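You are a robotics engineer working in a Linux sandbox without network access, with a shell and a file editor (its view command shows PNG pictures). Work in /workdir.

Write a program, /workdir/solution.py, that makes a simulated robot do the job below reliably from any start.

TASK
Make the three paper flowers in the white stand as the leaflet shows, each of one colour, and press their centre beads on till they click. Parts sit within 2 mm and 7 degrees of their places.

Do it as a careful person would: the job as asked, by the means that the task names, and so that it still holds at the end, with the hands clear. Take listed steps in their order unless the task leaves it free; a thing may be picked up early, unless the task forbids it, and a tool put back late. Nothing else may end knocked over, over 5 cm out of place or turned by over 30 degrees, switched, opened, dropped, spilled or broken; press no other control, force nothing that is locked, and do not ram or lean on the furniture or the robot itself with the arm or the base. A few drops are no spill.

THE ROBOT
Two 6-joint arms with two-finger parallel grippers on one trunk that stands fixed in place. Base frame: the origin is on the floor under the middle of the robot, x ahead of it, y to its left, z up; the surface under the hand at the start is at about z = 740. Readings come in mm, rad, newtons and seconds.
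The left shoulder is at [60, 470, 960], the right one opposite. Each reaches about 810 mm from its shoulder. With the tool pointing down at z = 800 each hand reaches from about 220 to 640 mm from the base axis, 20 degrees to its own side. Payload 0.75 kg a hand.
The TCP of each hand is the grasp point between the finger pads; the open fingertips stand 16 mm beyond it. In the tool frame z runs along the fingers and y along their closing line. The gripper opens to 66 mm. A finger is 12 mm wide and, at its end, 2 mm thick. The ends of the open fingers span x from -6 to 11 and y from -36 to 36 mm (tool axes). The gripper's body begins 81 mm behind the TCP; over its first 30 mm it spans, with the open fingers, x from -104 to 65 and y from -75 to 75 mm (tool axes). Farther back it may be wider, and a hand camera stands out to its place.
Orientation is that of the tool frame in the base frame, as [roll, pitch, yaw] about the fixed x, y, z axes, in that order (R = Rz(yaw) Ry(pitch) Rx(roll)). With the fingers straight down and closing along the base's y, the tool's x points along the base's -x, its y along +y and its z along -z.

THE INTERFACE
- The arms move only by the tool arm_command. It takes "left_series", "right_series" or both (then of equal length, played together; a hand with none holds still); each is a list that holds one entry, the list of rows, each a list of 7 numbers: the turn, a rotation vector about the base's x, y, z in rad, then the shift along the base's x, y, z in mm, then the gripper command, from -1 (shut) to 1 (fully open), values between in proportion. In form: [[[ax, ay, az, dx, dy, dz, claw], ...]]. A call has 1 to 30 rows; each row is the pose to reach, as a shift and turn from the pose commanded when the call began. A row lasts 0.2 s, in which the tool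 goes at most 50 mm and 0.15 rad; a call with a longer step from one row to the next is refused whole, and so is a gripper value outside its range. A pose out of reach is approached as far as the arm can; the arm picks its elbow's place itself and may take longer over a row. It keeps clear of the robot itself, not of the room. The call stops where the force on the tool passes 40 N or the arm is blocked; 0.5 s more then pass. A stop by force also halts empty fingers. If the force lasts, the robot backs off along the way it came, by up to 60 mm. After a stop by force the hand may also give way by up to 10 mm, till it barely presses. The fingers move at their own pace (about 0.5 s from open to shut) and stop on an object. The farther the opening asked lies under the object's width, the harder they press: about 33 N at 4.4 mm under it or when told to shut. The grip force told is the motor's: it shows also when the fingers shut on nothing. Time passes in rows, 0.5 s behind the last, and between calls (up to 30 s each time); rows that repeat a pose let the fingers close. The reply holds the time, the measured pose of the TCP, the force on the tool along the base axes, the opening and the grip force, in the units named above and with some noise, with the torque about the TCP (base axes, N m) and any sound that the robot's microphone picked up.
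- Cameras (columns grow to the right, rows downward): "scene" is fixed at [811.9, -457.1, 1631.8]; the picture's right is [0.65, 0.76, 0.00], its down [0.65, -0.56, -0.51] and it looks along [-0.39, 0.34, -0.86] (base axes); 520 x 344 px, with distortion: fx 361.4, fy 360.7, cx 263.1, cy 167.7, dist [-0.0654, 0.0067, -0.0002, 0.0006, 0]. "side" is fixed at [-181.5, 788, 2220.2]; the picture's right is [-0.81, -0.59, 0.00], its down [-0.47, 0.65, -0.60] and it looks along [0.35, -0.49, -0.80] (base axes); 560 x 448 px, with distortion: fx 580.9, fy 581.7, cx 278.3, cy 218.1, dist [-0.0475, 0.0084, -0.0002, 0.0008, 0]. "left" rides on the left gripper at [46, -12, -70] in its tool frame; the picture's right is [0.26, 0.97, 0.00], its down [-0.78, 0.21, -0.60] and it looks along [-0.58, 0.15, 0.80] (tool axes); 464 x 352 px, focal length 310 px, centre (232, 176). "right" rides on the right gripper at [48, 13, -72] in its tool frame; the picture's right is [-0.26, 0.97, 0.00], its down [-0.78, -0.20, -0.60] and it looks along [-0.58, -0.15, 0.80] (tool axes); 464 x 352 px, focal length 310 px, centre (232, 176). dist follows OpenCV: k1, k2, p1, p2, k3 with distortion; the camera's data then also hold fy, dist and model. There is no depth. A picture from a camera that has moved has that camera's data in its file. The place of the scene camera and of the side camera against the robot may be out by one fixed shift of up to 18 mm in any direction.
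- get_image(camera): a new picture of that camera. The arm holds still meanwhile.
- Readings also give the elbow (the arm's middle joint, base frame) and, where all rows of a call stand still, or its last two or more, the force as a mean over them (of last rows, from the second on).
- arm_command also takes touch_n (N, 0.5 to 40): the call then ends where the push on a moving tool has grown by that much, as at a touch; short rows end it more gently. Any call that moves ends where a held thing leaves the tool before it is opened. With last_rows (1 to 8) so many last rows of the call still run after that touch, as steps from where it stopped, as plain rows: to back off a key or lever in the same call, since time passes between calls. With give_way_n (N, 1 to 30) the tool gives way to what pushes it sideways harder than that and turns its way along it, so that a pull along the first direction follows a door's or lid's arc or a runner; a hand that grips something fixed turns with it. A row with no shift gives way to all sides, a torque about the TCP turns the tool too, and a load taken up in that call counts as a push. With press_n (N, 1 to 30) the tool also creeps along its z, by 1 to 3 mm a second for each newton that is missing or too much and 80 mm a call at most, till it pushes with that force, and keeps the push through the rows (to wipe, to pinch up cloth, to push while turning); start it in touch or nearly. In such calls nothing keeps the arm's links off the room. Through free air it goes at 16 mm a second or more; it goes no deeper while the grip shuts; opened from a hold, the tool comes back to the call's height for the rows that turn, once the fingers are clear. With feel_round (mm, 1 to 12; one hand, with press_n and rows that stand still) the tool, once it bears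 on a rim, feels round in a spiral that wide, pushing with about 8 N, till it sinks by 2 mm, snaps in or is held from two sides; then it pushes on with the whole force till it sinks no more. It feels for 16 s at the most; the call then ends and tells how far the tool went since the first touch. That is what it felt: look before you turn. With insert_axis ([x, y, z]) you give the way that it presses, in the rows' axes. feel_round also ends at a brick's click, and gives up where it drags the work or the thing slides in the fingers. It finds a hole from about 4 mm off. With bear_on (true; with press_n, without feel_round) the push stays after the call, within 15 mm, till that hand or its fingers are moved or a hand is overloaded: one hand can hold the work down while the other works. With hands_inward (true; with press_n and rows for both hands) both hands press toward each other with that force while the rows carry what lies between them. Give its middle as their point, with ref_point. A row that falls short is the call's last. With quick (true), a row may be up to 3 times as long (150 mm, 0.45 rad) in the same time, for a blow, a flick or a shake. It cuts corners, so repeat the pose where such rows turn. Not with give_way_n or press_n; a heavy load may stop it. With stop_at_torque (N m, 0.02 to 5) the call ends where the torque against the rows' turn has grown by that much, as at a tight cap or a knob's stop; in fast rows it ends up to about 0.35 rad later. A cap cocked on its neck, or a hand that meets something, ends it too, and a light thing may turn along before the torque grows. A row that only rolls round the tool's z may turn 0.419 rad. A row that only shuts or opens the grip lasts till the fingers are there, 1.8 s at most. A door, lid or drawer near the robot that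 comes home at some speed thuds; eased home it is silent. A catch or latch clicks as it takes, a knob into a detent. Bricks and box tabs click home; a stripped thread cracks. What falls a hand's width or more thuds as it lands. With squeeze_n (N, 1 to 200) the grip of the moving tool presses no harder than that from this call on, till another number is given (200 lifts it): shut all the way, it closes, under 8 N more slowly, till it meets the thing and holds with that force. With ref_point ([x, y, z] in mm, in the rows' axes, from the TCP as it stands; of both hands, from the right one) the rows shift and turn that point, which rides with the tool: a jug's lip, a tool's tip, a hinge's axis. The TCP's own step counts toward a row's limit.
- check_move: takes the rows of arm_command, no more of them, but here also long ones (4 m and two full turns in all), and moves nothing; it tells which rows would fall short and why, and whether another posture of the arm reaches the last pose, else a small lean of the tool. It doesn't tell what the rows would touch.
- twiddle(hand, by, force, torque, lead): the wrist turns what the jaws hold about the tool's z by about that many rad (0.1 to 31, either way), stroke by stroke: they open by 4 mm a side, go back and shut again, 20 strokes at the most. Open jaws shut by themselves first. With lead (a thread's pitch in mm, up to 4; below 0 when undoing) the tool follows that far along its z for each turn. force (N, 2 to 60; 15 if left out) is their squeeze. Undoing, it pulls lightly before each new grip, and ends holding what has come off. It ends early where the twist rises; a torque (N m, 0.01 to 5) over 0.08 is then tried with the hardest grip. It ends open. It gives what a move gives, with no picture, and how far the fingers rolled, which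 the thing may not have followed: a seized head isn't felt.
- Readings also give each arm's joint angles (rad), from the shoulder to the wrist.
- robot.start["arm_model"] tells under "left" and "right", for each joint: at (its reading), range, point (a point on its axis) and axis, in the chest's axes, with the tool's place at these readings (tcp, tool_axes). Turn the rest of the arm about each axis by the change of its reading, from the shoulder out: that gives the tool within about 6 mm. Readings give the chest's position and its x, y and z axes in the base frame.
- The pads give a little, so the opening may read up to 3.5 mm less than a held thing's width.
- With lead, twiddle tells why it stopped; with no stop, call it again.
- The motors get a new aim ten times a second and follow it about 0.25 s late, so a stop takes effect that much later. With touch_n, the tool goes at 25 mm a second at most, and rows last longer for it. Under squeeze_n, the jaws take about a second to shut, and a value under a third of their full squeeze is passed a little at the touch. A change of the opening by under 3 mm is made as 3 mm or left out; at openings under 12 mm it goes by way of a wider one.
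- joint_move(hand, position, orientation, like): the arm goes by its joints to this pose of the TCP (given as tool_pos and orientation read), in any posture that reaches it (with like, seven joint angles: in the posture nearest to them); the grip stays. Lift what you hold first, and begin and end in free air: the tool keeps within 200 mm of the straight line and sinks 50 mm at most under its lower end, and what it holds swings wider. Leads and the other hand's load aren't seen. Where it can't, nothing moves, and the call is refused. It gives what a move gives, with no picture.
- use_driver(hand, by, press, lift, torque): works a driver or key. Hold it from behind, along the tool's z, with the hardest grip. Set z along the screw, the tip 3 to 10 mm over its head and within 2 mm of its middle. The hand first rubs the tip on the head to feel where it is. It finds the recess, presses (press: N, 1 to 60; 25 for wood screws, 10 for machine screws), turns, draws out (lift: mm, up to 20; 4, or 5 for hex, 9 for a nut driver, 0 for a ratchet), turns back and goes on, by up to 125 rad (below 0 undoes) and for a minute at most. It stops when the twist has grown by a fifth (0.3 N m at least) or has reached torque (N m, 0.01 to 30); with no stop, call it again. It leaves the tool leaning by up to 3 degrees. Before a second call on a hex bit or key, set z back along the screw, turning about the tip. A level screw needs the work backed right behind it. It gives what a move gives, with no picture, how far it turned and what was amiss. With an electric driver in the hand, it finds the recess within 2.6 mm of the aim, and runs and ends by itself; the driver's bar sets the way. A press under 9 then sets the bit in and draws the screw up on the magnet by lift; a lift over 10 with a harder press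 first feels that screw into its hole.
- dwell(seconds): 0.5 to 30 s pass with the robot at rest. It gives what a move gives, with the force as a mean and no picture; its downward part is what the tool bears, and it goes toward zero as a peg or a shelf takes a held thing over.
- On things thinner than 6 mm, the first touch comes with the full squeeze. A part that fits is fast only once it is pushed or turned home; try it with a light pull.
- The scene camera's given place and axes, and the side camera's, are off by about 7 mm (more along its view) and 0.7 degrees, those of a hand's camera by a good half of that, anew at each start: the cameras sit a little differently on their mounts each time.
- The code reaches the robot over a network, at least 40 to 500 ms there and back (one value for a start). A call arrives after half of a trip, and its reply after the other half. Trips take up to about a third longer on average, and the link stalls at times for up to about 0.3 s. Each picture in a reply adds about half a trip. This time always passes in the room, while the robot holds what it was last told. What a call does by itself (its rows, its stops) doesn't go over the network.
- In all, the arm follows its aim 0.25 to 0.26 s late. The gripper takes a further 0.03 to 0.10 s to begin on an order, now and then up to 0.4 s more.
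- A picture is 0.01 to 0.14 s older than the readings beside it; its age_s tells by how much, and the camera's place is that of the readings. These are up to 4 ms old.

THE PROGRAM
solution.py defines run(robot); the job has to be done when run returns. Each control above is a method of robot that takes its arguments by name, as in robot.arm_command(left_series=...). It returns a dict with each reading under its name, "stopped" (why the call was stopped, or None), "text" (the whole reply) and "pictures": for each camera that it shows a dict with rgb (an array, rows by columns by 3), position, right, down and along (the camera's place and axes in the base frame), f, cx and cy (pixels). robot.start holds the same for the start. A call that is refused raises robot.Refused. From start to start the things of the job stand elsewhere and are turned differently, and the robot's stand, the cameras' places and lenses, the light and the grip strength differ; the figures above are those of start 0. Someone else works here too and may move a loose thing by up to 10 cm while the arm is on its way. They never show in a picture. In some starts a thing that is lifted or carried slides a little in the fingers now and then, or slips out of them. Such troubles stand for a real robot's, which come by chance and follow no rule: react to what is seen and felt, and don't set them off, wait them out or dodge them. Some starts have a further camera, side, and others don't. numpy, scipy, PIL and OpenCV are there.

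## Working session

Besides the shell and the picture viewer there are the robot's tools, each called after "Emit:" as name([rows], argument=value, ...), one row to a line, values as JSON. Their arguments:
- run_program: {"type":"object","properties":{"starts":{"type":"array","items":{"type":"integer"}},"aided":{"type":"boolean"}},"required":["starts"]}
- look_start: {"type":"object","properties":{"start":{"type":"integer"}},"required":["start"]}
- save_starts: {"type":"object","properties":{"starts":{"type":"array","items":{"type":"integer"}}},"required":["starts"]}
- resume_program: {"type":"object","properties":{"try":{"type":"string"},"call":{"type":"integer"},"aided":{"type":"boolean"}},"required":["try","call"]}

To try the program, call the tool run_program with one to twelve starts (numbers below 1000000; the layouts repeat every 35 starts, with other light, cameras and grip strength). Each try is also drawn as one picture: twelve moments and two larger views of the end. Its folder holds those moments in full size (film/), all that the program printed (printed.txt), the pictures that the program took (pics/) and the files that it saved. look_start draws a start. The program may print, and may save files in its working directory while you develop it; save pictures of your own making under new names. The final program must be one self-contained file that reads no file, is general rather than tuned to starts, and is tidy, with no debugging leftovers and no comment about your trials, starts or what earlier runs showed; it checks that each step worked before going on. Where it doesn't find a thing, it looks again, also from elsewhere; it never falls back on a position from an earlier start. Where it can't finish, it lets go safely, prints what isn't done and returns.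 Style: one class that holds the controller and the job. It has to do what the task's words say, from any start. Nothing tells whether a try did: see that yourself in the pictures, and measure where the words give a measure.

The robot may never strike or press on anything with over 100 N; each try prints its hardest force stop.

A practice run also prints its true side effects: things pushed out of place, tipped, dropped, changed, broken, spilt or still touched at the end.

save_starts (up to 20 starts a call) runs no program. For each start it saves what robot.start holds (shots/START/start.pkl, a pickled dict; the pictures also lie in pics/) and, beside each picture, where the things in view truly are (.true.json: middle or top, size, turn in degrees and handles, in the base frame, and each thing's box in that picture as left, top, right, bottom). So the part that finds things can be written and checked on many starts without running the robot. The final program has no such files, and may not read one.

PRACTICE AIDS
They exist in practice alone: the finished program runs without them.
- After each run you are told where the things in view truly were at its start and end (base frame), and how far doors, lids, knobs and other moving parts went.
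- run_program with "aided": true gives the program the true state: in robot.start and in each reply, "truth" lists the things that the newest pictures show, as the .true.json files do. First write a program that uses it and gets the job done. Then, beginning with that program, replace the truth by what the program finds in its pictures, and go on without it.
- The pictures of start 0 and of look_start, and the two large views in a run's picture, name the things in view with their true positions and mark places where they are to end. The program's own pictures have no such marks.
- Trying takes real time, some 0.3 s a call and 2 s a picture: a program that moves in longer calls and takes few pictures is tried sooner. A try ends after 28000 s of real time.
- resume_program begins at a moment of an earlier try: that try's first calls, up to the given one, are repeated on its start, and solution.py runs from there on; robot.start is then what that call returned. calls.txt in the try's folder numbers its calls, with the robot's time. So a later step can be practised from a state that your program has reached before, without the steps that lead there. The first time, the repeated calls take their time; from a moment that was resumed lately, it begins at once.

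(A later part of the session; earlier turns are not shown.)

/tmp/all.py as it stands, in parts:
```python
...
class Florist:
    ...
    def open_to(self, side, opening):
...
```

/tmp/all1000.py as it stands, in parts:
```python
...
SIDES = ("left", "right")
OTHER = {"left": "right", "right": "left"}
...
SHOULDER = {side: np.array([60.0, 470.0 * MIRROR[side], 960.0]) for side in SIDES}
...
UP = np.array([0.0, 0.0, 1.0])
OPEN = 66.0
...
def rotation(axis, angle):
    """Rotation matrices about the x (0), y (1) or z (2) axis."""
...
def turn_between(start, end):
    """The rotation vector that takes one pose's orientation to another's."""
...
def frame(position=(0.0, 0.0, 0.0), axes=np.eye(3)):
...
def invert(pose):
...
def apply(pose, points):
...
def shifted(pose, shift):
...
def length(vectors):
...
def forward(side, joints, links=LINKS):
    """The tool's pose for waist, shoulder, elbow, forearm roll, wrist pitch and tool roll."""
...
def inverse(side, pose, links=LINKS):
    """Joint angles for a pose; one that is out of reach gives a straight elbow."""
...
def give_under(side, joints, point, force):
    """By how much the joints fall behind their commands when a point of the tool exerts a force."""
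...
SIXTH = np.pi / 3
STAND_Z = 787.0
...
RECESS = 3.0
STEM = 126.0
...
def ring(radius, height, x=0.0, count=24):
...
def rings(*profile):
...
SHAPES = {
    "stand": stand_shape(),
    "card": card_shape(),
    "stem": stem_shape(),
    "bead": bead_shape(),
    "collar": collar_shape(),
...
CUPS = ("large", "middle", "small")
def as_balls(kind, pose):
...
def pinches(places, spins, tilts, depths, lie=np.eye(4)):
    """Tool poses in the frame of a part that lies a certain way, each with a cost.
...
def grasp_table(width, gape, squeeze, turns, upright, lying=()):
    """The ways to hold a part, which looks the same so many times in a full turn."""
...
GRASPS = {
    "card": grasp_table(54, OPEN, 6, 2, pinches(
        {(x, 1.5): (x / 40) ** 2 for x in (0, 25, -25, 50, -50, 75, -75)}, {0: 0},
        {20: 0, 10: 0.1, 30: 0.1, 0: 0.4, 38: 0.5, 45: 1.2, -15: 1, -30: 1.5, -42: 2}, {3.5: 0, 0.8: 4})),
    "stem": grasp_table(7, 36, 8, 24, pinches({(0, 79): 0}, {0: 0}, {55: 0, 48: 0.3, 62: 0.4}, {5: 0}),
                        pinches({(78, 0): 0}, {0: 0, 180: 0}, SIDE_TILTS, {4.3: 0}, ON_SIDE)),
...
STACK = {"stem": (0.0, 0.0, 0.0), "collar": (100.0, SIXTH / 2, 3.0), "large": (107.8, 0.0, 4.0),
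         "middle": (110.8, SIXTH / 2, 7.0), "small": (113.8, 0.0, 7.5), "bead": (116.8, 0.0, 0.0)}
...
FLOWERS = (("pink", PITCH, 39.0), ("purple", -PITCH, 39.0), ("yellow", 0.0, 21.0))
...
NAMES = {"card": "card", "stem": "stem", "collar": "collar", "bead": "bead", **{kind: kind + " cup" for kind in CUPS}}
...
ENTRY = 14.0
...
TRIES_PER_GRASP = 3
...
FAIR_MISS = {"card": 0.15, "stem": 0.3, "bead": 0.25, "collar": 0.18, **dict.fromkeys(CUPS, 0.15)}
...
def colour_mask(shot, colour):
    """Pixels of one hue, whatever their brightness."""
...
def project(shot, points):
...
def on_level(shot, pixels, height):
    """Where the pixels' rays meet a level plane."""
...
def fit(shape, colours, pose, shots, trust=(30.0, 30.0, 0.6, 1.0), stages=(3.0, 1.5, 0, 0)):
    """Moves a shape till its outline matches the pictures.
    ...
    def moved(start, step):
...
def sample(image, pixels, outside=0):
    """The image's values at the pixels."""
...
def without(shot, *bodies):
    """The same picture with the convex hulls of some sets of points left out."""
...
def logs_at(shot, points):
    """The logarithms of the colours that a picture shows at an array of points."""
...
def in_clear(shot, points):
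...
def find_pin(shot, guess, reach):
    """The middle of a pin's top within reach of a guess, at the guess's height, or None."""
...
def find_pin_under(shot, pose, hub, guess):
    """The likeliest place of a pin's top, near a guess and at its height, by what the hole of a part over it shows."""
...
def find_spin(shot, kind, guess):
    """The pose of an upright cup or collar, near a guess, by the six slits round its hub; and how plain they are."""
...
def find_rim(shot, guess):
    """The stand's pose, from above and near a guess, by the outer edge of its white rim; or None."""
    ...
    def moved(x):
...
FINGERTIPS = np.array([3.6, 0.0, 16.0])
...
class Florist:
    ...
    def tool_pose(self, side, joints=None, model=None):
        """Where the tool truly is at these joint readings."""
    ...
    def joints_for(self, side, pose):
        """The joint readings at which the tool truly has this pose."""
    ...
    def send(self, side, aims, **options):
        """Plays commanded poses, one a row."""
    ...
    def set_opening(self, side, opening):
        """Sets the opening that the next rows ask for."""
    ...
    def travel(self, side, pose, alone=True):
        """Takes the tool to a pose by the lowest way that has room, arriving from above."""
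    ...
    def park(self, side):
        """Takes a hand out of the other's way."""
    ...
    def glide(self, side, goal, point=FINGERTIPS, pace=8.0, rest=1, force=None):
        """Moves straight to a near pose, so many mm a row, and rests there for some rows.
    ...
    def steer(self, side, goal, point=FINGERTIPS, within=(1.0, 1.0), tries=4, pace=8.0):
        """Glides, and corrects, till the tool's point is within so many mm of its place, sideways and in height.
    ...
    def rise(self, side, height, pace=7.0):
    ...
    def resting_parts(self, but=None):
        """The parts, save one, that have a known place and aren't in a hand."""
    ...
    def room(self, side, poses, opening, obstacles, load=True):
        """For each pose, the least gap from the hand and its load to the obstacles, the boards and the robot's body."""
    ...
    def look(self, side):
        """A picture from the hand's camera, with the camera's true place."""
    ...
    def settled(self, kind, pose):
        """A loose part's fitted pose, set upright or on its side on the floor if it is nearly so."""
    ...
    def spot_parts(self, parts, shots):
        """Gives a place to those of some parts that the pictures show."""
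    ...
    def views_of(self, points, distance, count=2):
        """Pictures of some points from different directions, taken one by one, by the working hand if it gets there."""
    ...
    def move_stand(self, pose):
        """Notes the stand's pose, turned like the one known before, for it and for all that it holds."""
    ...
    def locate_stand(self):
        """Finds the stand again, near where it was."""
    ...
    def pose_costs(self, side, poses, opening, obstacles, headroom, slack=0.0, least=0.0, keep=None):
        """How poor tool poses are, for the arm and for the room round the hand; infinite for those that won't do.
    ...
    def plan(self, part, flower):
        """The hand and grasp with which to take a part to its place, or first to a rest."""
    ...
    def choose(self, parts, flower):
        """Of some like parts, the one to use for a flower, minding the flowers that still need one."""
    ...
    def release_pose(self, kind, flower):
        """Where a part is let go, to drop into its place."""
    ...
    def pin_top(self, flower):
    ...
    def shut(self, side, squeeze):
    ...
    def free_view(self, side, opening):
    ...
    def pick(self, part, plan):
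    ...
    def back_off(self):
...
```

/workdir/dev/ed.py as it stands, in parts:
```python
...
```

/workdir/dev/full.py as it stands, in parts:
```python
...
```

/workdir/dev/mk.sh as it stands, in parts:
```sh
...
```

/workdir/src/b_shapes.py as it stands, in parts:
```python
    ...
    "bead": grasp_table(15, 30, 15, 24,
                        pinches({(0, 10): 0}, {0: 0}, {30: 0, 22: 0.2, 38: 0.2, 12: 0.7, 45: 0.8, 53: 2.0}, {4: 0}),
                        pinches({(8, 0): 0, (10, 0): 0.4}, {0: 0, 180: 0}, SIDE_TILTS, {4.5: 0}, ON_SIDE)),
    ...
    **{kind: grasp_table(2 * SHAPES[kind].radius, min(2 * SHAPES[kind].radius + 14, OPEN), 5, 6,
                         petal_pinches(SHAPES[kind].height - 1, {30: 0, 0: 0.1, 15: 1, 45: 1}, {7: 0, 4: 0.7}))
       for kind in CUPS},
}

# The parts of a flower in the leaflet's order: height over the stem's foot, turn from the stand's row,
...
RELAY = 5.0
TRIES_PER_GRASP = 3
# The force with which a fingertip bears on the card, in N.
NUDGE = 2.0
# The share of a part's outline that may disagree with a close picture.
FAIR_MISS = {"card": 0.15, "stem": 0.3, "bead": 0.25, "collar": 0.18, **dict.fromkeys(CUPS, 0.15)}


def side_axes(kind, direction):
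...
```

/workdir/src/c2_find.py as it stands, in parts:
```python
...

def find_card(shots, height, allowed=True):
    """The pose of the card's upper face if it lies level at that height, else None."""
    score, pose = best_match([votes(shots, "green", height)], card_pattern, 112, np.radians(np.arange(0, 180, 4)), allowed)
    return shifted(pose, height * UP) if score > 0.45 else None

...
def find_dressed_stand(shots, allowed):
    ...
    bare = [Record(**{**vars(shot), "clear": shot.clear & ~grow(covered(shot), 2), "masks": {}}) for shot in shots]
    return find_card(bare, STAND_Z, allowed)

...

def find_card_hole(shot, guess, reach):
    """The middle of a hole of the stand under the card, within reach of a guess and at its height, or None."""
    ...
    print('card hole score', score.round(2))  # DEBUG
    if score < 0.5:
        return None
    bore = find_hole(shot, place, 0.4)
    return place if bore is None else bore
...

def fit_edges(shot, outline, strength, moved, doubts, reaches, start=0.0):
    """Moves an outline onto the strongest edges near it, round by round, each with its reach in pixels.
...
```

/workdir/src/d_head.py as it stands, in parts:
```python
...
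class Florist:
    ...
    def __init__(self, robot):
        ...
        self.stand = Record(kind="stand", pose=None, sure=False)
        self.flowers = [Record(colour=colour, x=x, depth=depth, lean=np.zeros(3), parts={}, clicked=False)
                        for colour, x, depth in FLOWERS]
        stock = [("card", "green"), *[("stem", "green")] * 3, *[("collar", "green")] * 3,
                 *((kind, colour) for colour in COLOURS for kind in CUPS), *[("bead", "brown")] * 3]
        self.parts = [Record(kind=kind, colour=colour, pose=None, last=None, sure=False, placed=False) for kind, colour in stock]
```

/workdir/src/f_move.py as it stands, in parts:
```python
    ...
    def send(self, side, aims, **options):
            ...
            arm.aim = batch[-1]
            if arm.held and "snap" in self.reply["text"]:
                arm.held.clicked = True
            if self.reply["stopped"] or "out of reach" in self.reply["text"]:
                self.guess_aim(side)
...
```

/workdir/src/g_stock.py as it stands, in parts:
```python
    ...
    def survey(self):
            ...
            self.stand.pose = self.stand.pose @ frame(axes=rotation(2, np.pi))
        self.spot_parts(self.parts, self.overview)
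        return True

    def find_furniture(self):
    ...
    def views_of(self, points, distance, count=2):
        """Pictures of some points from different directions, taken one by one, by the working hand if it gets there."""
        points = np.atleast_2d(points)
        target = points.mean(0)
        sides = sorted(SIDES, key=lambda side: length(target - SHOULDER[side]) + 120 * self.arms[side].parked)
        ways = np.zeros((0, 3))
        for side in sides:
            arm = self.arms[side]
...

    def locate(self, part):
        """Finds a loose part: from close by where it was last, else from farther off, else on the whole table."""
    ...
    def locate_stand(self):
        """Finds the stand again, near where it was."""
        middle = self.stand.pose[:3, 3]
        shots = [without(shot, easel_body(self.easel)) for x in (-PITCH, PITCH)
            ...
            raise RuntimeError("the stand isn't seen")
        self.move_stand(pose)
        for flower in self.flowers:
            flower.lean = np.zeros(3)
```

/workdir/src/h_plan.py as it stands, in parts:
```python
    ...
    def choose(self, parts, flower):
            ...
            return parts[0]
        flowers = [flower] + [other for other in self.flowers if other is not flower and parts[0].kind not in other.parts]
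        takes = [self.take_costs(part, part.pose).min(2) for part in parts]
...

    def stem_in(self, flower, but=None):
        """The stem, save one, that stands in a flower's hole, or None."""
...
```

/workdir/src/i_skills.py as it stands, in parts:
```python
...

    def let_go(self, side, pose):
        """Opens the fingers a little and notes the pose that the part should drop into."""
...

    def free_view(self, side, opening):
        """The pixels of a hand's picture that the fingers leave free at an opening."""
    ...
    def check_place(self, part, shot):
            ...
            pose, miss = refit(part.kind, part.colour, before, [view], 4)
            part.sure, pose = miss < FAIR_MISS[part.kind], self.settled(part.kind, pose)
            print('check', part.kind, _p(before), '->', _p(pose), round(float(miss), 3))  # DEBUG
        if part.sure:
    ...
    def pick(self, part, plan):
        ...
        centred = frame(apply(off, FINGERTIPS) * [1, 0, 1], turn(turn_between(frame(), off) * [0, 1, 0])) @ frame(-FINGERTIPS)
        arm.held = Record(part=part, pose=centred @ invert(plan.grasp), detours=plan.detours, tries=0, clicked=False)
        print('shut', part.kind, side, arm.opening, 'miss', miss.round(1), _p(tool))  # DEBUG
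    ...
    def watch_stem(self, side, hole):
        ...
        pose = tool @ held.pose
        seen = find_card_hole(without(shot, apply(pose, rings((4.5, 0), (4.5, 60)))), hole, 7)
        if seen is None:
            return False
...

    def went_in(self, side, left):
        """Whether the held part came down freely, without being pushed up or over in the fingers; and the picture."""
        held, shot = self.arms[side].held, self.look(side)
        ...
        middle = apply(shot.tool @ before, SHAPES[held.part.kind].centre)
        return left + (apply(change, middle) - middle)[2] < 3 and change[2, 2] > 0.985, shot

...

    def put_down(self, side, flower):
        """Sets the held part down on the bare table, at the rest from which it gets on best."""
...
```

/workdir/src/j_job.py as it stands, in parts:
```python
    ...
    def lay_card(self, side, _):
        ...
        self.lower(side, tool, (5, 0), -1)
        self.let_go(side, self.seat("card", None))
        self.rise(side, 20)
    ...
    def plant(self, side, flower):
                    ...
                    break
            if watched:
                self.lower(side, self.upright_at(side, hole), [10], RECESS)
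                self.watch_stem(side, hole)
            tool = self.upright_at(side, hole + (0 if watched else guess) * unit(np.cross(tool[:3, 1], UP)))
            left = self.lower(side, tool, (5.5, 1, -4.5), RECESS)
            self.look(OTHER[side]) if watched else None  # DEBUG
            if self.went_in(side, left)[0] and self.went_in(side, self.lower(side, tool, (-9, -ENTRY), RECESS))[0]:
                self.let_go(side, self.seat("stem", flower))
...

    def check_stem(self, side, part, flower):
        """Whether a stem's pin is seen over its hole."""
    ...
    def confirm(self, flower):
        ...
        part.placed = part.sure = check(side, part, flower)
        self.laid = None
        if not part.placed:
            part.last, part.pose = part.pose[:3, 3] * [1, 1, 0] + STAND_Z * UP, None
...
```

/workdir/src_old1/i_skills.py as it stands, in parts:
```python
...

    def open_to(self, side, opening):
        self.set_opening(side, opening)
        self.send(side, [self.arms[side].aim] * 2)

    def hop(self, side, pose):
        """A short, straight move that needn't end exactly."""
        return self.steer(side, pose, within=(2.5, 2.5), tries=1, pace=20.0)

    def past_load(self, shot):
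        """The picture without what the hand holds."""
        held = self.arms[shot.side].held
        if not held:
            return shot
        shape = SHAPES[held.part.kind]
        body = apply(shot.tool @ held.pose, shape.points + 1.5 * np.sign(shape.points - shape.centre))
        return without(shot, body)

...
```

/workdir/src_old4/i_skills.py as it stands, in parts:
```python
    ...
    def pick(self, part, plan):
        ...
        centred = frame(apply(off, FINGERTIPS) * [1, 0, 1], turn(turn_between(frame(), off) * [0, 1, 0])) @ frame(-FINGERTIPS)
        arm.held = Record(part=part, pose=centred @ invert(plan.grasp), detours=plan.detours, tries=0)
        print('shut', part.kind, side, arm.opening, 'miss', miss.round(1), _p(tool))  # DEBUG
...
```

View /workdir/view/a.png

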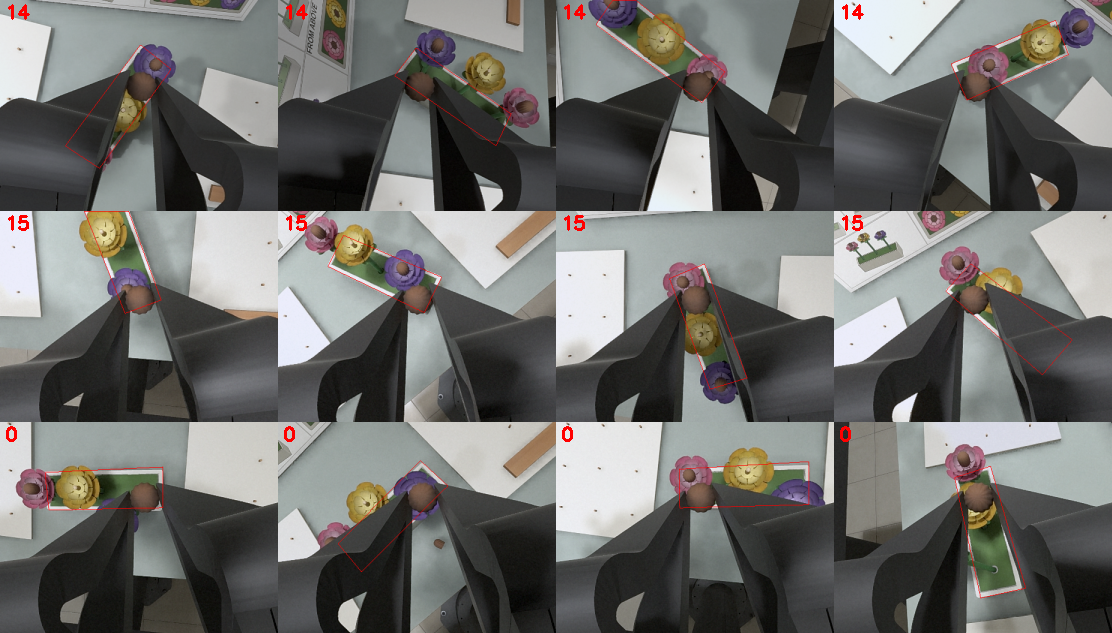

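```bash
cd /workdir && cp -r src src_old5 && cat > /tmp/e1.py <<'E'
exec(open('/workdir/dev/ed.py').read())
sub('b_shapes',
('''pinches({(0, 10): 0}, {0: 0}, {30: 0, 22: 0.2''','''pinches({(0, 11): 0}, {0: 0}, {30: 0, 22: 0.2'''),
('''{30: 0, 0: 0.1, 15: 1, 45: 1}, {7: 0, 4: 0.7}))
       for kind in CUPS},
}
''','''{30: 0, 0: 0.3, 15: 1, 45: 1}, {7: 0, 4: 0.7}))
       for kind in CUPS},
}
# Grasps for a part that is on its pin, where the cup under it leaves the fingers little room.
TWISTS = {kind: grasp_table(GRASPS[kind].width, GRASPS[kind].width + gap, GRASPS[kind].squeeze, 24 if kind == "bead" else 6,
                            pinches({(0, height): 0}, {30: 0}, {30: 0, 20: 0.2, 38: 0.2, 5: 0.6, 46: 0.6}, {depth: 0}))
          for kind, gap, height, depth in (("collar", 12, 7.3, 4.5), ("large", 10, 12, 6), ("middle", 5, 12, 3.5),
                                           ("small", 5, 11, 3.5), ("bead", 4.5, 11, 4))}
'''),
('''TRIES_PER_GRASP = 3
''','''TRIES_PER_GRASP = 3
# The mishaps that a step may have.
PATIENCE = 12
# By how much petals may be turned, and a flower's head be off its place, before that is put right.
ASKEW = 0.07
ASLANT = 3.0
'''))
sub('d_head',
('''        self.laid = None
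''',''),
('''        self.flowers = [Record(colour=colour, x=x, depth=depth, lean=np.zeros(3), parts={}, clicked=False)
                        for colour, x, depth in FLOWERS]
''','''        self.flowers = [Record(colour=colour, x=x, depth=depth, lean=np.zeros(3)) for colour, x, depth in FLOWERS]
'''),
('''        self.parts = [Record(kind=kind, colour=colour, pose=None, last=None, sure=False, placed=False) for kind, colour in stock]
''','''        self.parts = [Record(kind=kind, colour=colour, pose=None, last=None, sure=False, placed=None, clicked=False)
                      for kind, colour in stock]
        leaflet = [("card", None), *((kind, flower) for kind in STACK for flower in self.flowers)]
        self.steps = [Record(kind=kind, flower=flower, patience=PATIENCE) for kind, flower in leaflet]
'''))
sub('f_move',
('''            if arm.held and "snap" in self.reply["text"]:
                arm.held.clicked = True
''','''            if arm.held and "snap" in self.reply["text"]:
                arm.held.part.clicked = True
'''))
sub('c2_find',
('''def find_card(shots, height, allowed=True):''','''def find_card(shots, height, allowed=True, least=0.45):'''),
('''if score > 0.45 else None''','''if score > least else None'''),
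('''find_card(bare, STAND_Z, allowed)''','''find_card(bare, STAND_Z, allowed, 0.28)'''),
('''def find_card_hole(shot, guess, reach):''','''def find_card_hole(shot, guess, reach, least=0.5):'''),
('''    if score < 0.5:
        return None
    bore''','''    if score < least:
        return None
    bore'''),
('''def fit_edges(''','''def find_petals(shot, kind, colour, seat):
    """The pose of the uppermost part on a pin, near its seat; None unless it is of that kind.

    One that is turned as the part under it would be has to show its rim too.
    """
    shape, (pose, plainness) = SHAPES[kind], find_spin(shot, kind, seat)
    ways = rotation(2, np.add.outer(np.arange(6) * SIXTH, [-0.12, 0, 0.12]).ravel())[..., 0]
    points = apply(pose, np.multiply.outer(shape.radius + np.arange(-2.4, 2.5, 0.4), ways) + shape.height * UP)
    logs, clear = logs_at(shot, points), in_clear(shot, points).all(0)
    rim = (clear.sum() > 3 and np.median(length(logs[3:] - logs[:-3]).max(0)[clear]) > 0.21
           and sample(colour_mask(shot, colour), project(shot, points[0, clear])).mean() > 0.5)
    print('petals', kind, colour, 'spin %.1f' % np.degrees(turn_between(seat, pose)[2]), 'plain %.2f' % plainness, rim)  # DEBUG
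    return pose if plainness > 0.36 and (rim or abs(turn_between(seat, pose)[2]) < 0.2) else None


def find_bloom(shot, colour, seat):
    """The pose of a flower's large cup, near its seat, by the flower's outline; or None."""
    view = without(shot, apply(seat, rings((8.5, 9), (8.5, 28))))
    pose, miss = fit(SHAPES["large"], [colour], seat, [view], (4, 12, 0.03, 0.2), (5, 2.5, 0, 0))
    print('bloom', colour, (pose - seat)[:3, 3].round(1), 'spin %.1f' % np.degrees(turn_between(seat, pose)[2]), 'miss %.2f' % miss)  # DEBUG
    return pose if miss < 0.25 else None


def fit_edges('''))
sub('g_stock',
('''        sides = sorted(SIDES, key=lambda side: length(target - SHOULDER[side]) + 120 * self.arms[side].parked)
''','''        sides = sorted(SIDES, key=lambda side: length(target - SHOULDER[side]) + 120 * self.arms[side].parked
                       + 900 * bool(self.arms[side].held))
'''),
('''taken one by one, by the working hand if it gets there."""''','''taken one by one, by an empty hand if it gets there."""'''),
('''    def locate(self, part):''','''    def close_views(self, point):
        """Pictures of a point from above; the first is from where an empty hand stands, if that is just over it."""
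        for side, arm in self.arms.items():
            if not arm.held and length(apply(self.tool_pose(side), FINGERTIPS) - point - 30 * UP) < 45:
                yield self.look(side)
        yield from self.views_of(point, 130)

    def locate(self, part):'''),
('''        """Finds the stand again, near where it was."""
''','''        """Finds the stand again, near where it was; returns whether it has moved."""
'''),
('''        self.move_stand(pose)
        for flower in self.flowers:
            flower.lean = np.zeros(3)
''','''        before = apply(self.stand.pose, SHAPES["stand"].points)
        self.move_stand(pose)
        for shot in shots:
            rim = find_rim(without(shot, *(as_balls(part.kind, part.pose)[:, :3] for part in self.resting_parts()
                                           if part.kind != "card")), self.stand.pose)
            if rim is not None:
                self.move_stand(frame(on_level(shot, project(shot, rim[:3, 3]), STAND_Z), rim[:3, :3]))
                break
        for flower in self.flowers:
            flower.lean = np.zeros(3)
        print('stand', _p(self.stand.pose), rim is not None)  # DEBUG
        return length(apply(self.stand.pose, SHAPES["stand"].points) - before).max() > 4
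'''))
sub('h_plan',
('''if other is not flower and parts[0].kind not in other.parts]''','''if other is not flower and not self.laid(parts[0].kind, other)]'''),
('''    def stem_in(''','''    def on_pin(self, kind, flower):
        """Where a part lies on a flower's stem as that leans."""
        return shifted(self.seat(kind, flower), flower.lean * STACK[kind][0] / STEM)

    def laid(self, kind, flower):
        """The part that has been put in a place, or None."""
        return next((part for part in self.parts if part.kind == kind and part.placed is (flower or self.stand)), None)

    def laid_under(self, kind, flower):
        """The part that a flower's part of some kind rests on."""
        kinds = list(STACK)
        return self.laid(kinds[kinds.index(kind) - 1], flower)

    def stem_in('''))
between('i_skills','    def let_go(','    def free_view(','''    def open_to(self, side, opening):
        """Moves the fingers gently to an opening; where they meet something on their way out, they draw back from it."""
        arm = self.arms[side]
        self.set_opening(side, opening)
        self.send(side, [arm.aim] * 3, squeeze_n=5)
        if arm.opening < opening - 1.5:
            print('blocked', opening, arm.opening)  # DEBUG

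    def let_go(self, side, pose, gap=12.0):
        """Opens the fingers by a gap and notes the pose that the part should drop into."""
        arm = self.arms[side]
        part, arm.held = arm.held.part, None
        part.pose = pose
        self.open_to(side, min(GRASPS[part.kind].width + gap, OPEN))

''')
sub('i_skills',
('''        """Moves the fingers gently to an opening; where they meet something on their way out, they draw back from it."""
''','''        """Moves the fingers gently to an opening."""
'''),
('''            part.sure, pose = miss < FAIR_MISS[part.kind], self.settled(part.kind, pose)
''','''            agrees = length(apply(pose, shape.hull) - apply(before, shape.hull)).max() < 4
            part.sure, pose = miss < FAIR_MISS[part.kind] + 0.15 * agrees, self.settled(part.kind, pose)
'''),
(''', detours=plan.detours, tries=0, clicked=False)''',''', detours=plan.detours, tries=0)'''),
('''hole, 7)
        if seen is None:''','''hole, 7, 0.27)
        if seen is None:'''),
('''    def went_in(''','''    def jiggle(self, side):
        """Circles and bobs the hand a little, so that a part that bears on a hole's rim finds the hole."""
        aim = self.arms[side].aim
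        circle = np.r_[ring(2.5, 0, count=4), ring(4.5, 0, count=6)]
        self.send(side, [shifted(aim, shift + rise * UP) for shift in circle for rise in (4, 4, -3, -3)] + [aim])

    def went_in('''),
('''    def put_down(self''','''    def take_hold(self, part, pose, goal):
        """Grips a part where it lies on its pin, so that it can be brought to a goal; returns the hand."""
        table, obstacles = TWISTS[part.kind], self.obstacles()
        obstacles = obstacles[length(obstacles[:, :2] - pose[:2, 3]) > SHAPES["large"].radius + 4]
        grasps = table.symmetry @ table.poses[:, None]
        costs = np.array([sum(self.pose_costs(side, end @ grasps, table.gape, obstacles, 35) for end in (pose, goal))
                          + table.costs[:, None] + 0.1 * length(self.joints_for(side, pose @ grasps) - arm.joints)
                          + 1.5 * arm.parked for side, arm in self.arms.items()])
        if costs.min() == np.inf:
            raise RuntimeError(f"no grasp is found to turn the {NAMES[part.kind]}")
        hand, *best = np.unravel_index(np.argmin(costs), costs.shape)
        side, grasp = SIDES[hand], grasps[tuple(best)]
        self.set_opening(side, max(table.gape, 45))
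        self.travel(side, shifted(pose @ grasp, 40 * UP))
        shot, tip = self.look(side), apply(pose, (STEM - STACK[part.kind][0]) * UP)
        if part.kind == "bead":
            pose = fit(SHAPES["bead"], ["brown"], pose, [shot], (3, 1e-3, 1e-4, 1e-4), (3, 1.5, 0, 0))[0]
        elif (top := find_pin(shot, tip, 5)) is not None:
            pose = shifted(pose, top - tip)
        self.set_opening(side, table.gape)
        for height, within in ((15, (1.0, 2.0)), (8, (0.7, 1.5)), (0, (1.0, 0.9))):
            miss = self.steer(side, shifted(pose @ grasp, height * UP), within=within, tries=3, pace=5.0)
        print('take hold', part.kind, side, miss.round(1))  # DEBUG
        self.shut(side, table.squeeze)
        self.arms[side].held = Record(part=part, pose=invert(self.tool_pose(side)) @ pose)
        return side

    def put_down(self'''))
sub('j_job',
('''self.let_go(side, self.seat("card", None))''','''self.let_go(side, self.seat("card", None), 6)'''),
('''            if watched:
                self.lower(side, self.upright_at(side, hole), [10], RECESS)
                self.watch_stem(side, hole)
''',''),
('''            left = self.lower(side, tool, (5.5, 1, -4.5), RECESS)
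            self.look(OTHER[side]) if watched else None  # DEBUG
''','''            left = self.lower(side, tool, (9, 5.5, 1, -4.5), RECESS)
            if left > 1.8:
                self.jiggle(side)
                left = self.lower(side, tool, [-4.5], RECESS)
'''))
between('j_job','    def check_stem(',None,'''    def find_tip(self, shot, flower):
        """Notes how a flower's stem leans; returns whether the picture shows the tip of its pin."""
        top = find_pin(shot, self.pin_top(flower), 9)
        if top is not None:
            flower.lean = flower.lean + top - self.pin_top(flower)
        print('lean', flower.colour, None if top is None else flower.lean.round(1))  # DEBUG
        return top is not None

    def check_stem(self, _, flower):
        """Whether a stem's pin is seen over its hole."""
        flower.lean = np.zeros(3)
        return any(self.find_tip(shot, flower) for shot in self.close_views(self.pin_top(flower)))

    def over_pin(self, side, flower):
        """Leads the held part onto the tip of a flower's pin; returns the tool's pose with the part's foot at the tip."""
        held, nominal = self.arms[side].held, self.pin_top(flower) - flower.lean
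        height = max(self.pin_top(each)[2] for each in self.flowers) - nominal[2] + 10
        top, tool = self.line_up(side, flower, find_pin, self.pin_top(flower), 8, height)
        flower.lean, under = top - nominal, self.laid_under(held.part.kind, flower)
        if under.kind != "stem":
            seat = self.on_pin(under.kind, flower)
            pose, plainness = find_spin(self.past_load(self.arms[side].shot), under.kind, seat)
            if plainness > 0.45 and abs(turn_between(seat, pose)[2]) > 1.4 * ASKEW:
                under.sure = False
                raise RuntimeError(f"the {NAMES[under.kind]} has turned")
        self.travel(side, shifted(tool, 13 * UP))
        self.lower(side, tool, (7, 4), 0)
        if held.part.kind != "bead":
            shot = self.look(side)
            seen = find_pin_under(shot, shot.tool @ held.pose, SHAPES[held.part.kind].hub, top)
            flower.lean, tool = seen - nominal, shifted(tool, seen - top)
        if not self.went_in(side, self.lower(side, tool, (2, 0, -2, -4.5), 0)):
            raise RuntimeError(f"the {NAMES[held.part.kind]} missed the pin")
        return tool

    def pin_shows(self, side, flower):
        """Whether the pin's top is seen in or over the held part's hub."""
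        shot = self.look(side)
        pose = shot.tool @ self.arms[side].held.pose
        return find_pin(shot, apply(pose, apply(invert(pose), self.pin_top(flower)) * UP), 4) is not None

    @staticmethod
    def right_up(flower):
        """Notes that a leaning pin is being brought back near its place; returns the shift that does so."""
        shift = -flower.lean * max(1 - 1.5 / max(length(flower.lean), 1e-6), 0)
        flower.lean = flower.lean + shift
        return shift

    def thread(self, side, flower):
        """Threads a collar or a cup onto a flower's pin."""
        kind = self.arms[side].held.part.kind
        tool = shifted(self.over_pin(side, flower), self.right_up(flower))
        depth = self.pin_top(flower)[2] - self.release_pose(kind, flower)[2, 3]
        self.lower(side, tool, np.linspace(-4.5, -depth, int(depth / 7) + 2)[1:], 0)
        if not self.pin_shows(side, flower):
            raise RuntimeError(f"the {NAMES[kind]} isn't on the pin")
        self.leave_petals(side, flower)

    def leave_petals(self, side, flower):
        kind = self.arms[side].held.part.kind
        self.let_go(side, self.on_pin(kind, flower), TWISTS[kind].gape - TWISTS[kind].width)
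        self.rise(side, 7, 3.5)
        self.rise(side, self.pin_top(flower)[2] + 22 - apply(self.tool_pose(side), FINGERTIPS)[2])

    def check_petals(self, part, flower):
        """Whether a cup or collar is seen uppermost on its pin. One that is askew is turned, and looked at again."""
        for shot in self.close_views(self.pin_top(flower)):
            pose = find_petals(shot, part.kind, part.colour, self.on_pin(part.kind, flower)) if self.find_tip(shot, flower) else None
            if pose is not None:
                break
        else:
            return False
        goal = frame(pose[:3, 3] + UP, self.seat(part.kind, flower)[:3, :3])
        if abs(turn_between(pose, goal)[2]) < ASKEW:
            return True
        side = self.take_hold(part, pose, goal)
        grasp = self.arms[side].held.pose
        try:
            self.glide(side, frame(apply(self.tool_pose(side) @ grasp, UP), goal[:3, :3]) @ invert(grasp), grasp[:3, 3], force=np.zeros(3))
        finally:
            self.leave_petals(side, flower)
        raise RuntimeError(f"the {NAMES[part.kind]} lay askew")

    def press(self, side, spot):
        """Bears down on a spot with the held bead, harder and harder till it clicks, and eases off again.

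        The commands lead the soft joints by what they give under each force.
        """
        arm, foot = self.arms[side], self.arms[side].held.pose[:3, 3]
        self.shut(side, 200)
        start, aims = arm.aim, [arm.aim]
        for force in range(3, 34, 3):
            start = shifted(start, 0.9 * (spot - apply(self.tool_pose(side), foot)) * [1, 1, 0])
            aims.append(forward(side, inverse(side, start) + give_under(side, arm.joints, foot, -force * UP)))
            self.send(side, aims[-1:] * 2)
            print('press', force, arm.held.part.clicked, (apply(self.tool_pose(side), foot) - spot).round(1), arm.opening)  # DEBUG
            if arm.held.part.clicked:
                break
        self.send(side, aims[::-1])
        print('eased', (apply(self.tool_pose(side), foot) - spot).round(1))  # DEBUG

    def fasten(self, side, flower, spin=0.0):
        """Presses the held bead home unless it has clicked, and leaves the flower upright, turned by an angle."""
        held, seat = self.arms[side].held, self.on_pin("bead", flower)
        try:
            if not held.part.clicked:
                self.press(side, seat[:3, 3])
            for angle in (spin, 0.0):
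                pose = self.tool_pose(side) @ held.pose
                goal = frame([*seat[:2, 3], pose[2, 3]], rotation(2, angle) @ pose[:3, :3])
                if angle or length(goal[:3, 3] - pose[:3, 3]) > 1:
                    self.glide(side, goal @ invert(held.pose), held.pose[:3, 3], 3.0, force=np.zeros(3))
            print('upright', (self.tool_pose(side) @ held.pose - seat)[:3, 3].round(1))  # DEBUG
        finally:
            self.leave_bead(side, flower)

    def leave_bead(self, side, flower):
        """Lets go of a bead and backs out of the small cup, with the fingers narrowed so that they can't wedge in it."""
        table, seat = TWISTS["bead"], self.on_pin("large", flower)
        self.let_go(side, self.on_pin("bead", flower), table.gape - table.width)
        for _ in range(3):
            self.rise(side, 7, 3.5)
            self.open_to(side, max(self.arms[side].opening - 3.2, table.width + 1))
            self.rise(side, 7, 3.5)
            bloom = find_bloom(self.look(side), flower.colour, seat)
            if bloom is None or bloom[2, 3] < seat[2, 3] + 4.5:
                break
            self.glide(side, shifted(self.tool_pose(side), (seat - bloom)[:3, 3] + UP), pace=3.5, force=np.zeros(3))
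            self.open_to(side, table.gape)
        self.rise(side, 22)
        self.open_to(side, 50)

    def cap(self, side, flower):
        """Puts a bead on a flower's pin and presses it till it clicks."""
        tool = shifted(self.over_pin(side, flower), self.right_up(flower))
        self.lower(side, tool, [STACK["bead"][0] - STEM], 0)
        self.fasten(side, flower)

    def check_bead(self, part, flower):
        """Whether a bead is seen on its flower. One that hasn't clicked, or a flower that isn't straight, is seen to."""
        seat = self.seat("bead", flower)
        for shot in self.close_views(self.pin_top(flower)):
            pose, miss = fit(SHAPES["bead"], ["brown"], self.on_pin("bead", flower), [shot], (5, 1e-3, 1e-4, 1e-4), (8, 4, 2, 0, 0))
            print('bead', flower.colour, (pose - seat)[:3, 3].round(1), 'miss %.2f' % miss, part.clicked)  # DEBUG
            if miss < FAIR_MISS["bead"]:
                flower.lean = (pose - seat)[:3, 3] * [1, 1, 0]
                bloom = find_bloom(shot, flower.colour, self.on_pin("large", flower))
                if bloom is not None:
                    break
        else:
            return False
        small, plainness = find_spin(shot, "small", self.on_pin("small", flower))
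        spins = [turn_between(cup, seat)[2] for cup in [bloom, small][:1 + (plainness > 0.3)]]
        print('spins', np.degrees(spins).round(1), plainness.round(2))  # DEBUG
        spin = np.mean(spins) if np.abs(spins).max() > ASKEW and abs(np.mean(spins)) > ASKEW / 2 else 0.0
        if length(flower.lean) > ASLANT:
            self.locate_stand()
            flower.lean = (pose - self.seat("bead", flower))[:3, 3] * [1, 1, 0]
        if part.clicked and not spin and length(flower.lean) < ASLANT:
            return True
        side = self.take_hold(part, pose, pose @ frame(axes=rotation(2, spin)))
        flower.lean = np.zeros(3)
        self.fasten(side, flower, spin)
        raise RuntimeError(f"the {flower.colour} flower wasn't straight and fast")

    def confirm(self, part, flower):
        """Makes sure that a part is in its place; if it isn't, the part under it is in doubt too."""
        check = {"card": self.settle_card, "stem": self.check_stem, "bead": self.check_bead}.get(part.kind, self.check_petals)
        part.sure = check(part, flower)
        if part.sure:
            return
        if flower and self.locate_stand():
            raise RuntimeError("the stand has moved")
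        if flower and part.kind != "stem":
            self.laid_under(part.kind, flower).sure = False
        part.last, part.pose, part.placed, part.clicked = part.pose[:3, 3] * [1, 1, 0] + STAND_Z * UP, None, None, False
        raise RuntimeError(f"the {NAMES[part.kind]} isn't in its place")

    def advance(self, kind, flower):
        """Does the next thing toward putting one part in its place."""
        side = next((side for side, arm in self.arms.items() if arm.held), None)
        parts = [part for part in self.parts if part.kind == kind and not part.placed
                 and (kind not in CUPS or part.colour == flower.colour)]
        if kind == "stem" and self.stem_in(flower):
            self.stem_in(flower).placed = flower
        laid = self.laid(kind, flower)
        if not self.stand.sure:
            self.locate_stand()
        elif side:
            self.deliver(side, flower, not laid and any(part is self.arms[side].held.part for part in parts))
        elif laid:
            self.confirm(laid, flower)
        else:
            known = [part for part in parts if part.pose is not None]
            part = self.choose(known, flower) if known else parts[0]
            if part.sure:
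                self.pick(part, self.plan(part, flower))
            else:
                self.locate(part)

    def deliver(self, side, flower, due):
        """Puts the held part in its place if it is due there and held fit for that; else puts it down."""
        held = self.arms[side].held
        held.tries += 1
        if held.detours or held.tries > TRIES_PER_GRASP or not due:
            self.put_down(side, flower)
            return
        try:
            {"card": self.lay_card, "stem": self.plant, "bead": self.cap}.get(held.part.kind, self.thread)(side, flower)
        finally:
            if not self.arms[side].held:
                held.part.placed = flower or self.stand

    def attempt(self, action, *arguments):
        """Runs an action, after getting over the last mishap; returns whether it went without one."""
        try:
            if self.troubled:
                self.back_off()
                self.troubled = False
            action(*arguments)
        except (RuntimeError, self.robot.Refused) as trouble:
            print(f"Trouble: {trouble}.")
            self.troubled = True
        return not self.troubled

    def open_steps(self):
        parts = [self.laid(step.kind, step.flower) for step in self.steps]
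        return [step for step, part in zip(self.steps, parts) if not (part and part.sure)]

    def follow_leaflet(self):
        """Always works on the first step that is still open. A flower that can't be finished is left as it is."""
        while True:
            stuck = [step.flower for step in self.open_steps() if step.patience <= 0]
            step = next((step for step in self.open_steps() if all(flower and flower is not step.flower for flower in stuck)), None)
            if step is None:
                return
            step.patience -= 0.2 if self.attempt(self.advance, step.kind, step.flower) else 1

    def withdraw(self):
        """Puts down what a hand still holds and takes both hands away."""
        for side, arm in self.arms.items():
            if arm.held:
                self.put_down(side, self.flowers[-1])
            if not arm.parked:
                self.park(side)

    def work(self):
        """Makes the flowers, and looks each of them over once more at the end."""
        if self.stand.sure or any(self.attempt(self.survey) for _ in range(3)):
            self.follow_leaflet()
            for part in self.parts:
                part.sure &= part.kind != "bead"
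            self.follow_leaflet()
        any(self.attempt(self.withdraw) for _ in range(4))
        for step in self.open_steps():
            print(f"Not done: the {NAMES[step.kind]}" + (f" of the {step.flower.colour} flower." if step.flower else "."))
        if not self.open_steps():
            print("The three flowers are made.")
''')
sub('i_skills',
('''without being pushed up or over in the fingers; and the picture."""''','''without being pushed up or over in the fingers."""'''),
('''and change[2, 2] > 0.985, shot''','''and change[2, 2] > 0.985'''))
sub('j_job',('''if self.went_in(side, left)[0] and self.went_in(side, self.lower(side, tool, (-9, -ENTRY), RECESS))[0]:''','''if self.went_in(side, left) and self.went_in(side, self.lower(side, tool, (-9, -ENTRY), RECESS)):'''))
sub('g_stock',('''        self.spot_parts(self.parts, self.overview)
        return True
''','''        self.spot_parts(self.parts, self.overview)
'''))
E
python3 /tmp/e1.py && dev/mk.sh dev/full.py && cat dev/fake.py dev/mkstate.py dev/fakes.sh
```

```text
"""A kinematic stand-in for the robot with drawn pictures, to catch bugs in the flow. usage: fake.py start seed mishap_rate"""
exec(open('/workdir/dev/off.py').read())
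import copy
RGB={'purple':(.55,.42,.78),'pink':(.95,.55,.7),'yellow':(.95,.82,.3),'green':(.3,.45,.25),'brown':(.36,.24,.17)}
PIN=make_shape([rings((2.5,100),(2.5,125.3),(1.8,126))]); HOLE=make_shape([ring(4.1,-1),ring(4.1,-1.1)][:1]+[rings((4.1,-1),(4.1,-1.1))]); SINK=make_shape([rings((4.9,0),(4.9,-.1))])
class Fake:
    class Refused(Exception): pass
    def __init__(s,F,seed,rate):
        s.F=F; s.rng=np.random.default_rng(seed); s.rate=rate; s.aim={h:a.aim for h,a in F.arms.items()}; s.q={h:a.joints for h,a in F.arms.items()}; s.w={h:66. for h in SIDES}; s.t=0
        s.parts=[Record(kind=p.kind,colour=p.colour,pose=shifted(p.pose,s.rng.normal(size=3)*[.7,.7,0]),placed=False) for p in F.parts]; s.stand=shifted(F.stand.pose,[1.5,-1,0]); s.held={h:None for h in SIDES}; s.start=s.rep(); s.worst=[]
    def tool(s,h): return s.F.tool_pose(h,s.q[h])
    def rep(s,stopped=None,text=''):
        r={'stopped':stopped,'text':text+(stopped or ''),'clock':s.t}
        for h in SIDES:
            T=forward(h,s.q[h]); r[h+'_tool_pos']=list(T[:3,3]); r[h+'_joint angles']=joint_readings(h,s.q[h]); r[h+'_grip_width']=s.w[h]; r[h+'_ft_force']=[0,0,0]
        return r
    def near_axis(s,p):
        for c,x,d in FLOWERS:
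            foot=s.stand@frame([x,0,-d])
            if length((p.pose-foot)[:2,3])<3 and p.pose[2,2]>.95: return foot
    def drop(s,h,slip=False):
        p=s.held[h][0]; s.held[h]=None; foot=s.near_axis(p); sh=SHAPES[p.kind]
        if not slip and p.kind=='card' and length((p.pose-s.stand)[:3,3])<9: print('   FAKE card',_p(invert(s.stand)@p.pose)); p.pose=s.stand@frame([0,float(os.environ.get('CARD',0)),-3]); p.placed=True
        elif not slip and foot is not None and p.pose[2,3]<foot[2,3]+(126 if p.kind!='stem' else 35):
            print('   FAKE on',p.kind,_p(invert(foot)@p.pose)); p.pose=frame(apply(foot,STACK[p.kind][0]*UP),rotation(2,heading(p.pose[:,0]))); p.placed=p.kind!='stem'
        else:
            c=apply(p.pose,sh.centre)+(s.rng.normal(size=3)*25 if slip else 0)
            while slip and (s.F.floor_under(c,sh.size/2)==STAND_Z or on_grid(s.F.plain,c[None])[0]<sh.radius): c=c+s.rng.normal(size=3)*15*[1,1,0]; c[:2]=np.clip(c[:2],[300,-400],[650,400])
            side=p.kind=='stem' or p.kind=='bead' and (p.pose[2,2]<.8 or slip)
            p.pose=resting(sh,c,side_axes(p.kind,s.rng.uniform(0,6.3) if slip else heading(p.pose[:,2])) if side else rotation(2,heading(p.pose[:,0])),s.F.floor_under(c)); print('   FAKE fell',p.kind,_p(p.pose),'side' if side else '')
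    def step(s,h,T,jm=False):
        c=inverse(h,T)
        if not(c[2]>0.1 and abs(c[5])<3.1 and c[1]<-.12 and c[4]<2.199): print('   FAKE limit',h,c)
        assert np.abs(c-inverse(h,s.aim[h])).max()<.8 or jm,(c,s.q[h])
        sag,fr=joint_loads(h,s.q[h]); q=after_friction(s.q[h],c,sag+np.outer([-1,1],fr),.2)[0]+s.rng.normal(size=6)*2e-4; s.aim[h]=T; text=''
        if s.held[h]:
            p,g=s.held[h]; pose=s.F.tool_pose(h,q)@g; foot=s.near_axis(p)
            if p.kind=='bead' and foot is not None and pose[2,3]<foot[2,3]+116.8 and p.pose[2,3]>foot[2,3]+110: return 'heard: snap' if pose[2,3]<foot[2,3]+100 else ''
            p.pose=pose
        s.q[h]=q; return text
    def joint_move(s,hand,position,orientation,like): s.step(hand,frame(position,Rotation.from_euler('xyz',orientation).as_matrix()),True); s.t+=2; return s.rep()
    def arm_command(s,**k):
        text=''
        for h in SIDES:
            if h+'_series' not in k: continue
            a=s.aim[h]; rows=k[h+'_series'][0]; assert 1<=len(rows)<=30
            for r in rows:
                T=frame(a[:3,3]+r[3:6],turn(r[:3])@a[:3,:3]); assert length((T-s.aim[h])[:3,3])<50 and length(turn_between(T,s.aim[h]))<.15,(length((T-s.aim[h])[:3,3]),length(turn_between(T,s.aim[h])))
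                far=length((T-s.aim[h])[:3,3])>30; text+=s.step(h,T); w=(r[6]+1)*33; s.t+=.2; tool=s.tool(h)
                if s.held[h] and w>0: s.drop(h)
                if w==0 and not s.held[h] and s.w[h]>0:
                    for p in s.parts:
                        if not p.placed and length(as_balls(p.kind,p.pose)[:,:3]-apply(tool,[3.6,0,11])).min()<(12 if p.kind in ROUND else 14): s.held[h]=(p,invert(tool)@p.pose)
                s.w[h]=GRASPS[s.held[h][0].kind].width-1 if s.held[h] else w
                B=np.concatenate([as_balls(p.kind,p.pose) for p in s.parts if not(s.held[h] and s.held[h][0] is p)]+[s.F.fixtures,as_balls('stand',s.stand)]); B=B[length(B[:,:3]-tool[:3,3])<250]
                if len(B):
                    gap=(hand_gap(apply(invert(tool),B[:,:3]),max(s.w[h],w))-B[:,3]); 
                    if gap.min()<-2.5: print('   FAKE touch %.1f at'%gap.min(),B[np.argmin(gap)],_p(tool))
                if far and s.rng.random()<s.rate:
                    if s.held[h]: s.drop(h,True); s.w[h]=0; s.aim[h]=forward(h,s.q[h]); return s.rep('the held thing left the tool')
                    p=s.parts[s.rng.integers(19)]; d=s.rng.normal(size=3)*45*[1,1,0]
                    if not p.placed and p.kind not in('card','stem') and on_grid(s.F.plain,(p.pose[:3,3]+d)[None])[0]>SHAPES[p.kind].radius and s.F.floor_under(p.pose[:3,3]+d)==s.F.floor_under(p.pose[:3,3]): p.pose=shifted(p.pose,d); print('   FAKE moved',p.kind,p.colour,d)
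        s.t+=.8; return s.rep(None,text)
    def get_image(s,camera):
        h=camera; tool=s.tool(h); shot=Record(pose=tool@s.F.arms[h].model.mount,focal=310.,centre=np.array([231.5,175.5]),image=np.zeros((352,464,3))); im=np.full((352,464,3),.62,np.float32)
        def draw(shape,pose,rgb):
            if apply(invert(shot.pose),apply(pose,shape.hull if hasattr(shape,'hull') else shape.points))[:,2].max()<20: return
            box=window(shot,apply(pose,shape.points),3)
            if min(box[2]-box[0],box[3]-box[1])<3: return
            a=render(shot,shape,pose,box,.6)[...,None]; c=crop(im,box); c[:]=c*(1-a)+a*rgb
        draw(SHAPES['stand'],s.stand,(.95,.95,.95))
        for x in (-70,0,70): draw(SINK,s.stand@frame([x,0,-3]),(.8,.8,.8)); draw(HOLE,s.stand@frame([x,0,-3]),(.15,.15,.15))
        for b in s.F.blocks: draw(make_shape([b]),frame(),(.8,.63,.45))
        L=[(apply(p.pose,SHAPES[p.kind].centre)[2],SHAPES[p.kind],p.pose,RGB[p.colour]) for p in s.parts]+[(apply(p.pose,[0,0,122])[2],PIN,p.pose,(.9,.78,.58)) for p in s.parts if p.kind=='stem']
        for _,sh,pose,c in sorted(L,key=lambda l:l[0]): draw(sh,pose,c)
        draw(finger_shape(s.w[h]),tool,(.1,.1,.1)); s.t+=.3
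        if s.held[h] and s.held[h][0].kind=='stem': draw(make_shape([rings((6,98),(7,100))]),s.held[h][0].pose,RGB['green']); draw(PIN,s.held[h][0].pose,(.9,.78,.58))
        return {'pictures':{h:dict(rgb=np.clip(im*s.F.arms[h].white+s.rng.normal(size=im.shape)*1.5,0,255).astype(np.uint8),f=310.,cx=232,cy=176)},'text':''}
st=int(sys.argv[1]); F=loadF(st,f'/workdir/states/S{st}.pkl'); [setattr(x,'image',x.image.astype(np.float32)) for x in F.overview+[a.shot for a in F.arms.values()]]; F.laid=None; [setattr(f,'clicked',False) for f in F.flowers]; K=Fake(F,int(sys.argv[2]),float(sys.argv[3])); F.robot=_Rec(K); F.take_readings(K.start)
d=f'/workdir/runs/fake{st}'; os.makedirs(d,exist_ok=True); os.chdir(d); _work(F); print('placed',sum(p.placed for p in K.parts))
"""mkstate.py run... : the state after the survey -> states/S<start>.pkl"""
exec(open('/workdir/dev/off.py').read())
import io,contextlib
for run in sys.argv[1:]:
    st=int(run.split('start')[1]); d='/workdir/runs/'+run
    try: M=pickle.load(open(d+'/marks.pkl','rb')); F=stateF(run,min(k for k in M if k!='end'))
    except Exception:
        F=Florist(Record(start=pickle.load(open(f'/workdir/shots/{st}/start.pkl','rb')))); F.robot=None
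        O=pickle.load(open(d+'/base.pkl','rb'))[0]; S=shots_of(run) if os.path.exists(d+'/shots.pkl') else None
        for s in O: s.image=s.image.astype(np.float32)
        F.overview=O; F.rounds=1
        with contextlib.redirect_stdout(io.StringIO()):
            for h,a in F.arms.items():
                own=[s for s in O if s.side==h]; a.white=np.full(3,220.); a.mount=invert(own[0].tool)@own[0].pose; a.shot=own[-1]
                F.set_errors(h,np.zeros(19),own); a.joints=own[-1].joints; a.aim=forward(h,a.joints); a.synced=True
            F.arms['left'].joints=inverse('left',frame([290,450,1080],leaning(np.pi,0))); F.arms['left'].aim=forward('left',F.arms['left'].joints); F.arms['left'].parked=True
            ok=F.calibrate(); F.find_furniture()
            F.stand.pose=find_bare_stand([without(shot, easel_body(F.easel)) for shot in O]); F.stand.sure=True
            if F.stand.pose[1,0]<0: F.stand.pose=F.stand.pose@frame(axes=rotation(2,np.pi))
            F.spot_parts(F.parts,O)
    F.reply=None; F.overview=[_light(s) for s in F.overview]
    for a in F.arms.values(): a.shot=_light(a.shot)
    for f in F.flowers: f.clicked=False
    pickle.dump(F.__dict__,open(f'/workdir/states/S{st%35}.pkl','wb')); print(run,_p(F.stand.pose),[(p.kind,p.colour) for p in F.parts if p.pose is None],flush=True)
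#!/bin/bash
cd /workdir
for s in "$@"; do echo "$s: $(timeout 900 nice -n 15 python3 dev/fake.py $s 1 0 2>&1 | grep -v -E "isn't on the pin" | uniq | tr '\n' ' ' | cut -c1-330)"; done
```

```bash
cd /workdir && python3 - <<'E'
s=open('dev/fake.py').read()
s=s.replace("F.laid=None; [setattr(f,'clicked',False) for f in F.flowers]; K=","modern(F); K=")
s=s.replace("if s.held[h] and w>0: s.drop(h)","if s.held[h] and w>0: s.drop(h)")
open('dev/fake.py','w').write(s)
open('dev/off.py','a').write('''
def modern(F):
    F.__dict__.pop('laid',None)
    for p in F.parts: p.placed=p.placed or None; p.clicked=False
    F.steps=[Record(kind=k,flower=f,patience=PATIENCE) for k,f in [("card",None),*((k,f) for k in STACK for f in F.flowers)]]
    return F
def loadS(st):
    F=modern(loadF(st,f'/workdir/states/S{st}.pkl'))
    for x in F.overview+[a.shot for a in F.arms.values()]: x.image=x.image.astype(np.float32)
    return F
''')
E
python3 dev/mkstate.py 029_start8 029_start14 029_start15 029_start16 029_start19 029_start22 029_start23 029_start29 | cut -c1-120; /usr/bin/time -v python3 dev/fake.py 0 1 0 2>&1 | grep -E "Trouble|Traceback|Error|three|Not done|placed|Maximum res|calls|Elapsed"; grep -c . runs/fake0/trace.txt; grep "Trouble" runs/fake0/trace.txt | sort | uniq -c; grep -A12 Traceback runs/fake0/trace.txt
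```

```text
029_start8 [500.0, -24.0, 787.0] tilt 0.0 az 0 yaw 69.0 []
029_start14 [466.0, 80.0, 787.0] tilt 0.0 az 0 yaw 156.0 []
029_start15 [490.0, -58.0, 787.0] tilt 0.0 az 0 yaw 22.8 []
029_start16 [420.0, 82.0, 787.0] tilt 0.0 az 0 yaw 81.0 []
029_start19 [358.0, -50.0, 787.0] tilt 0.0 az 0 yaw 169.2 []
029_start22 [506.0, -14.0, 787.0] tilt 0.0 az 0 yaw 31.8 []
029_start23 [480.0, 38.0, 787.0] tilt 0.0 az 0 yaw 4.8 []
029_start29 [460.0, -22.0, 787.0] tilt 0.0 az 0 yaw 81.6 []
718
```

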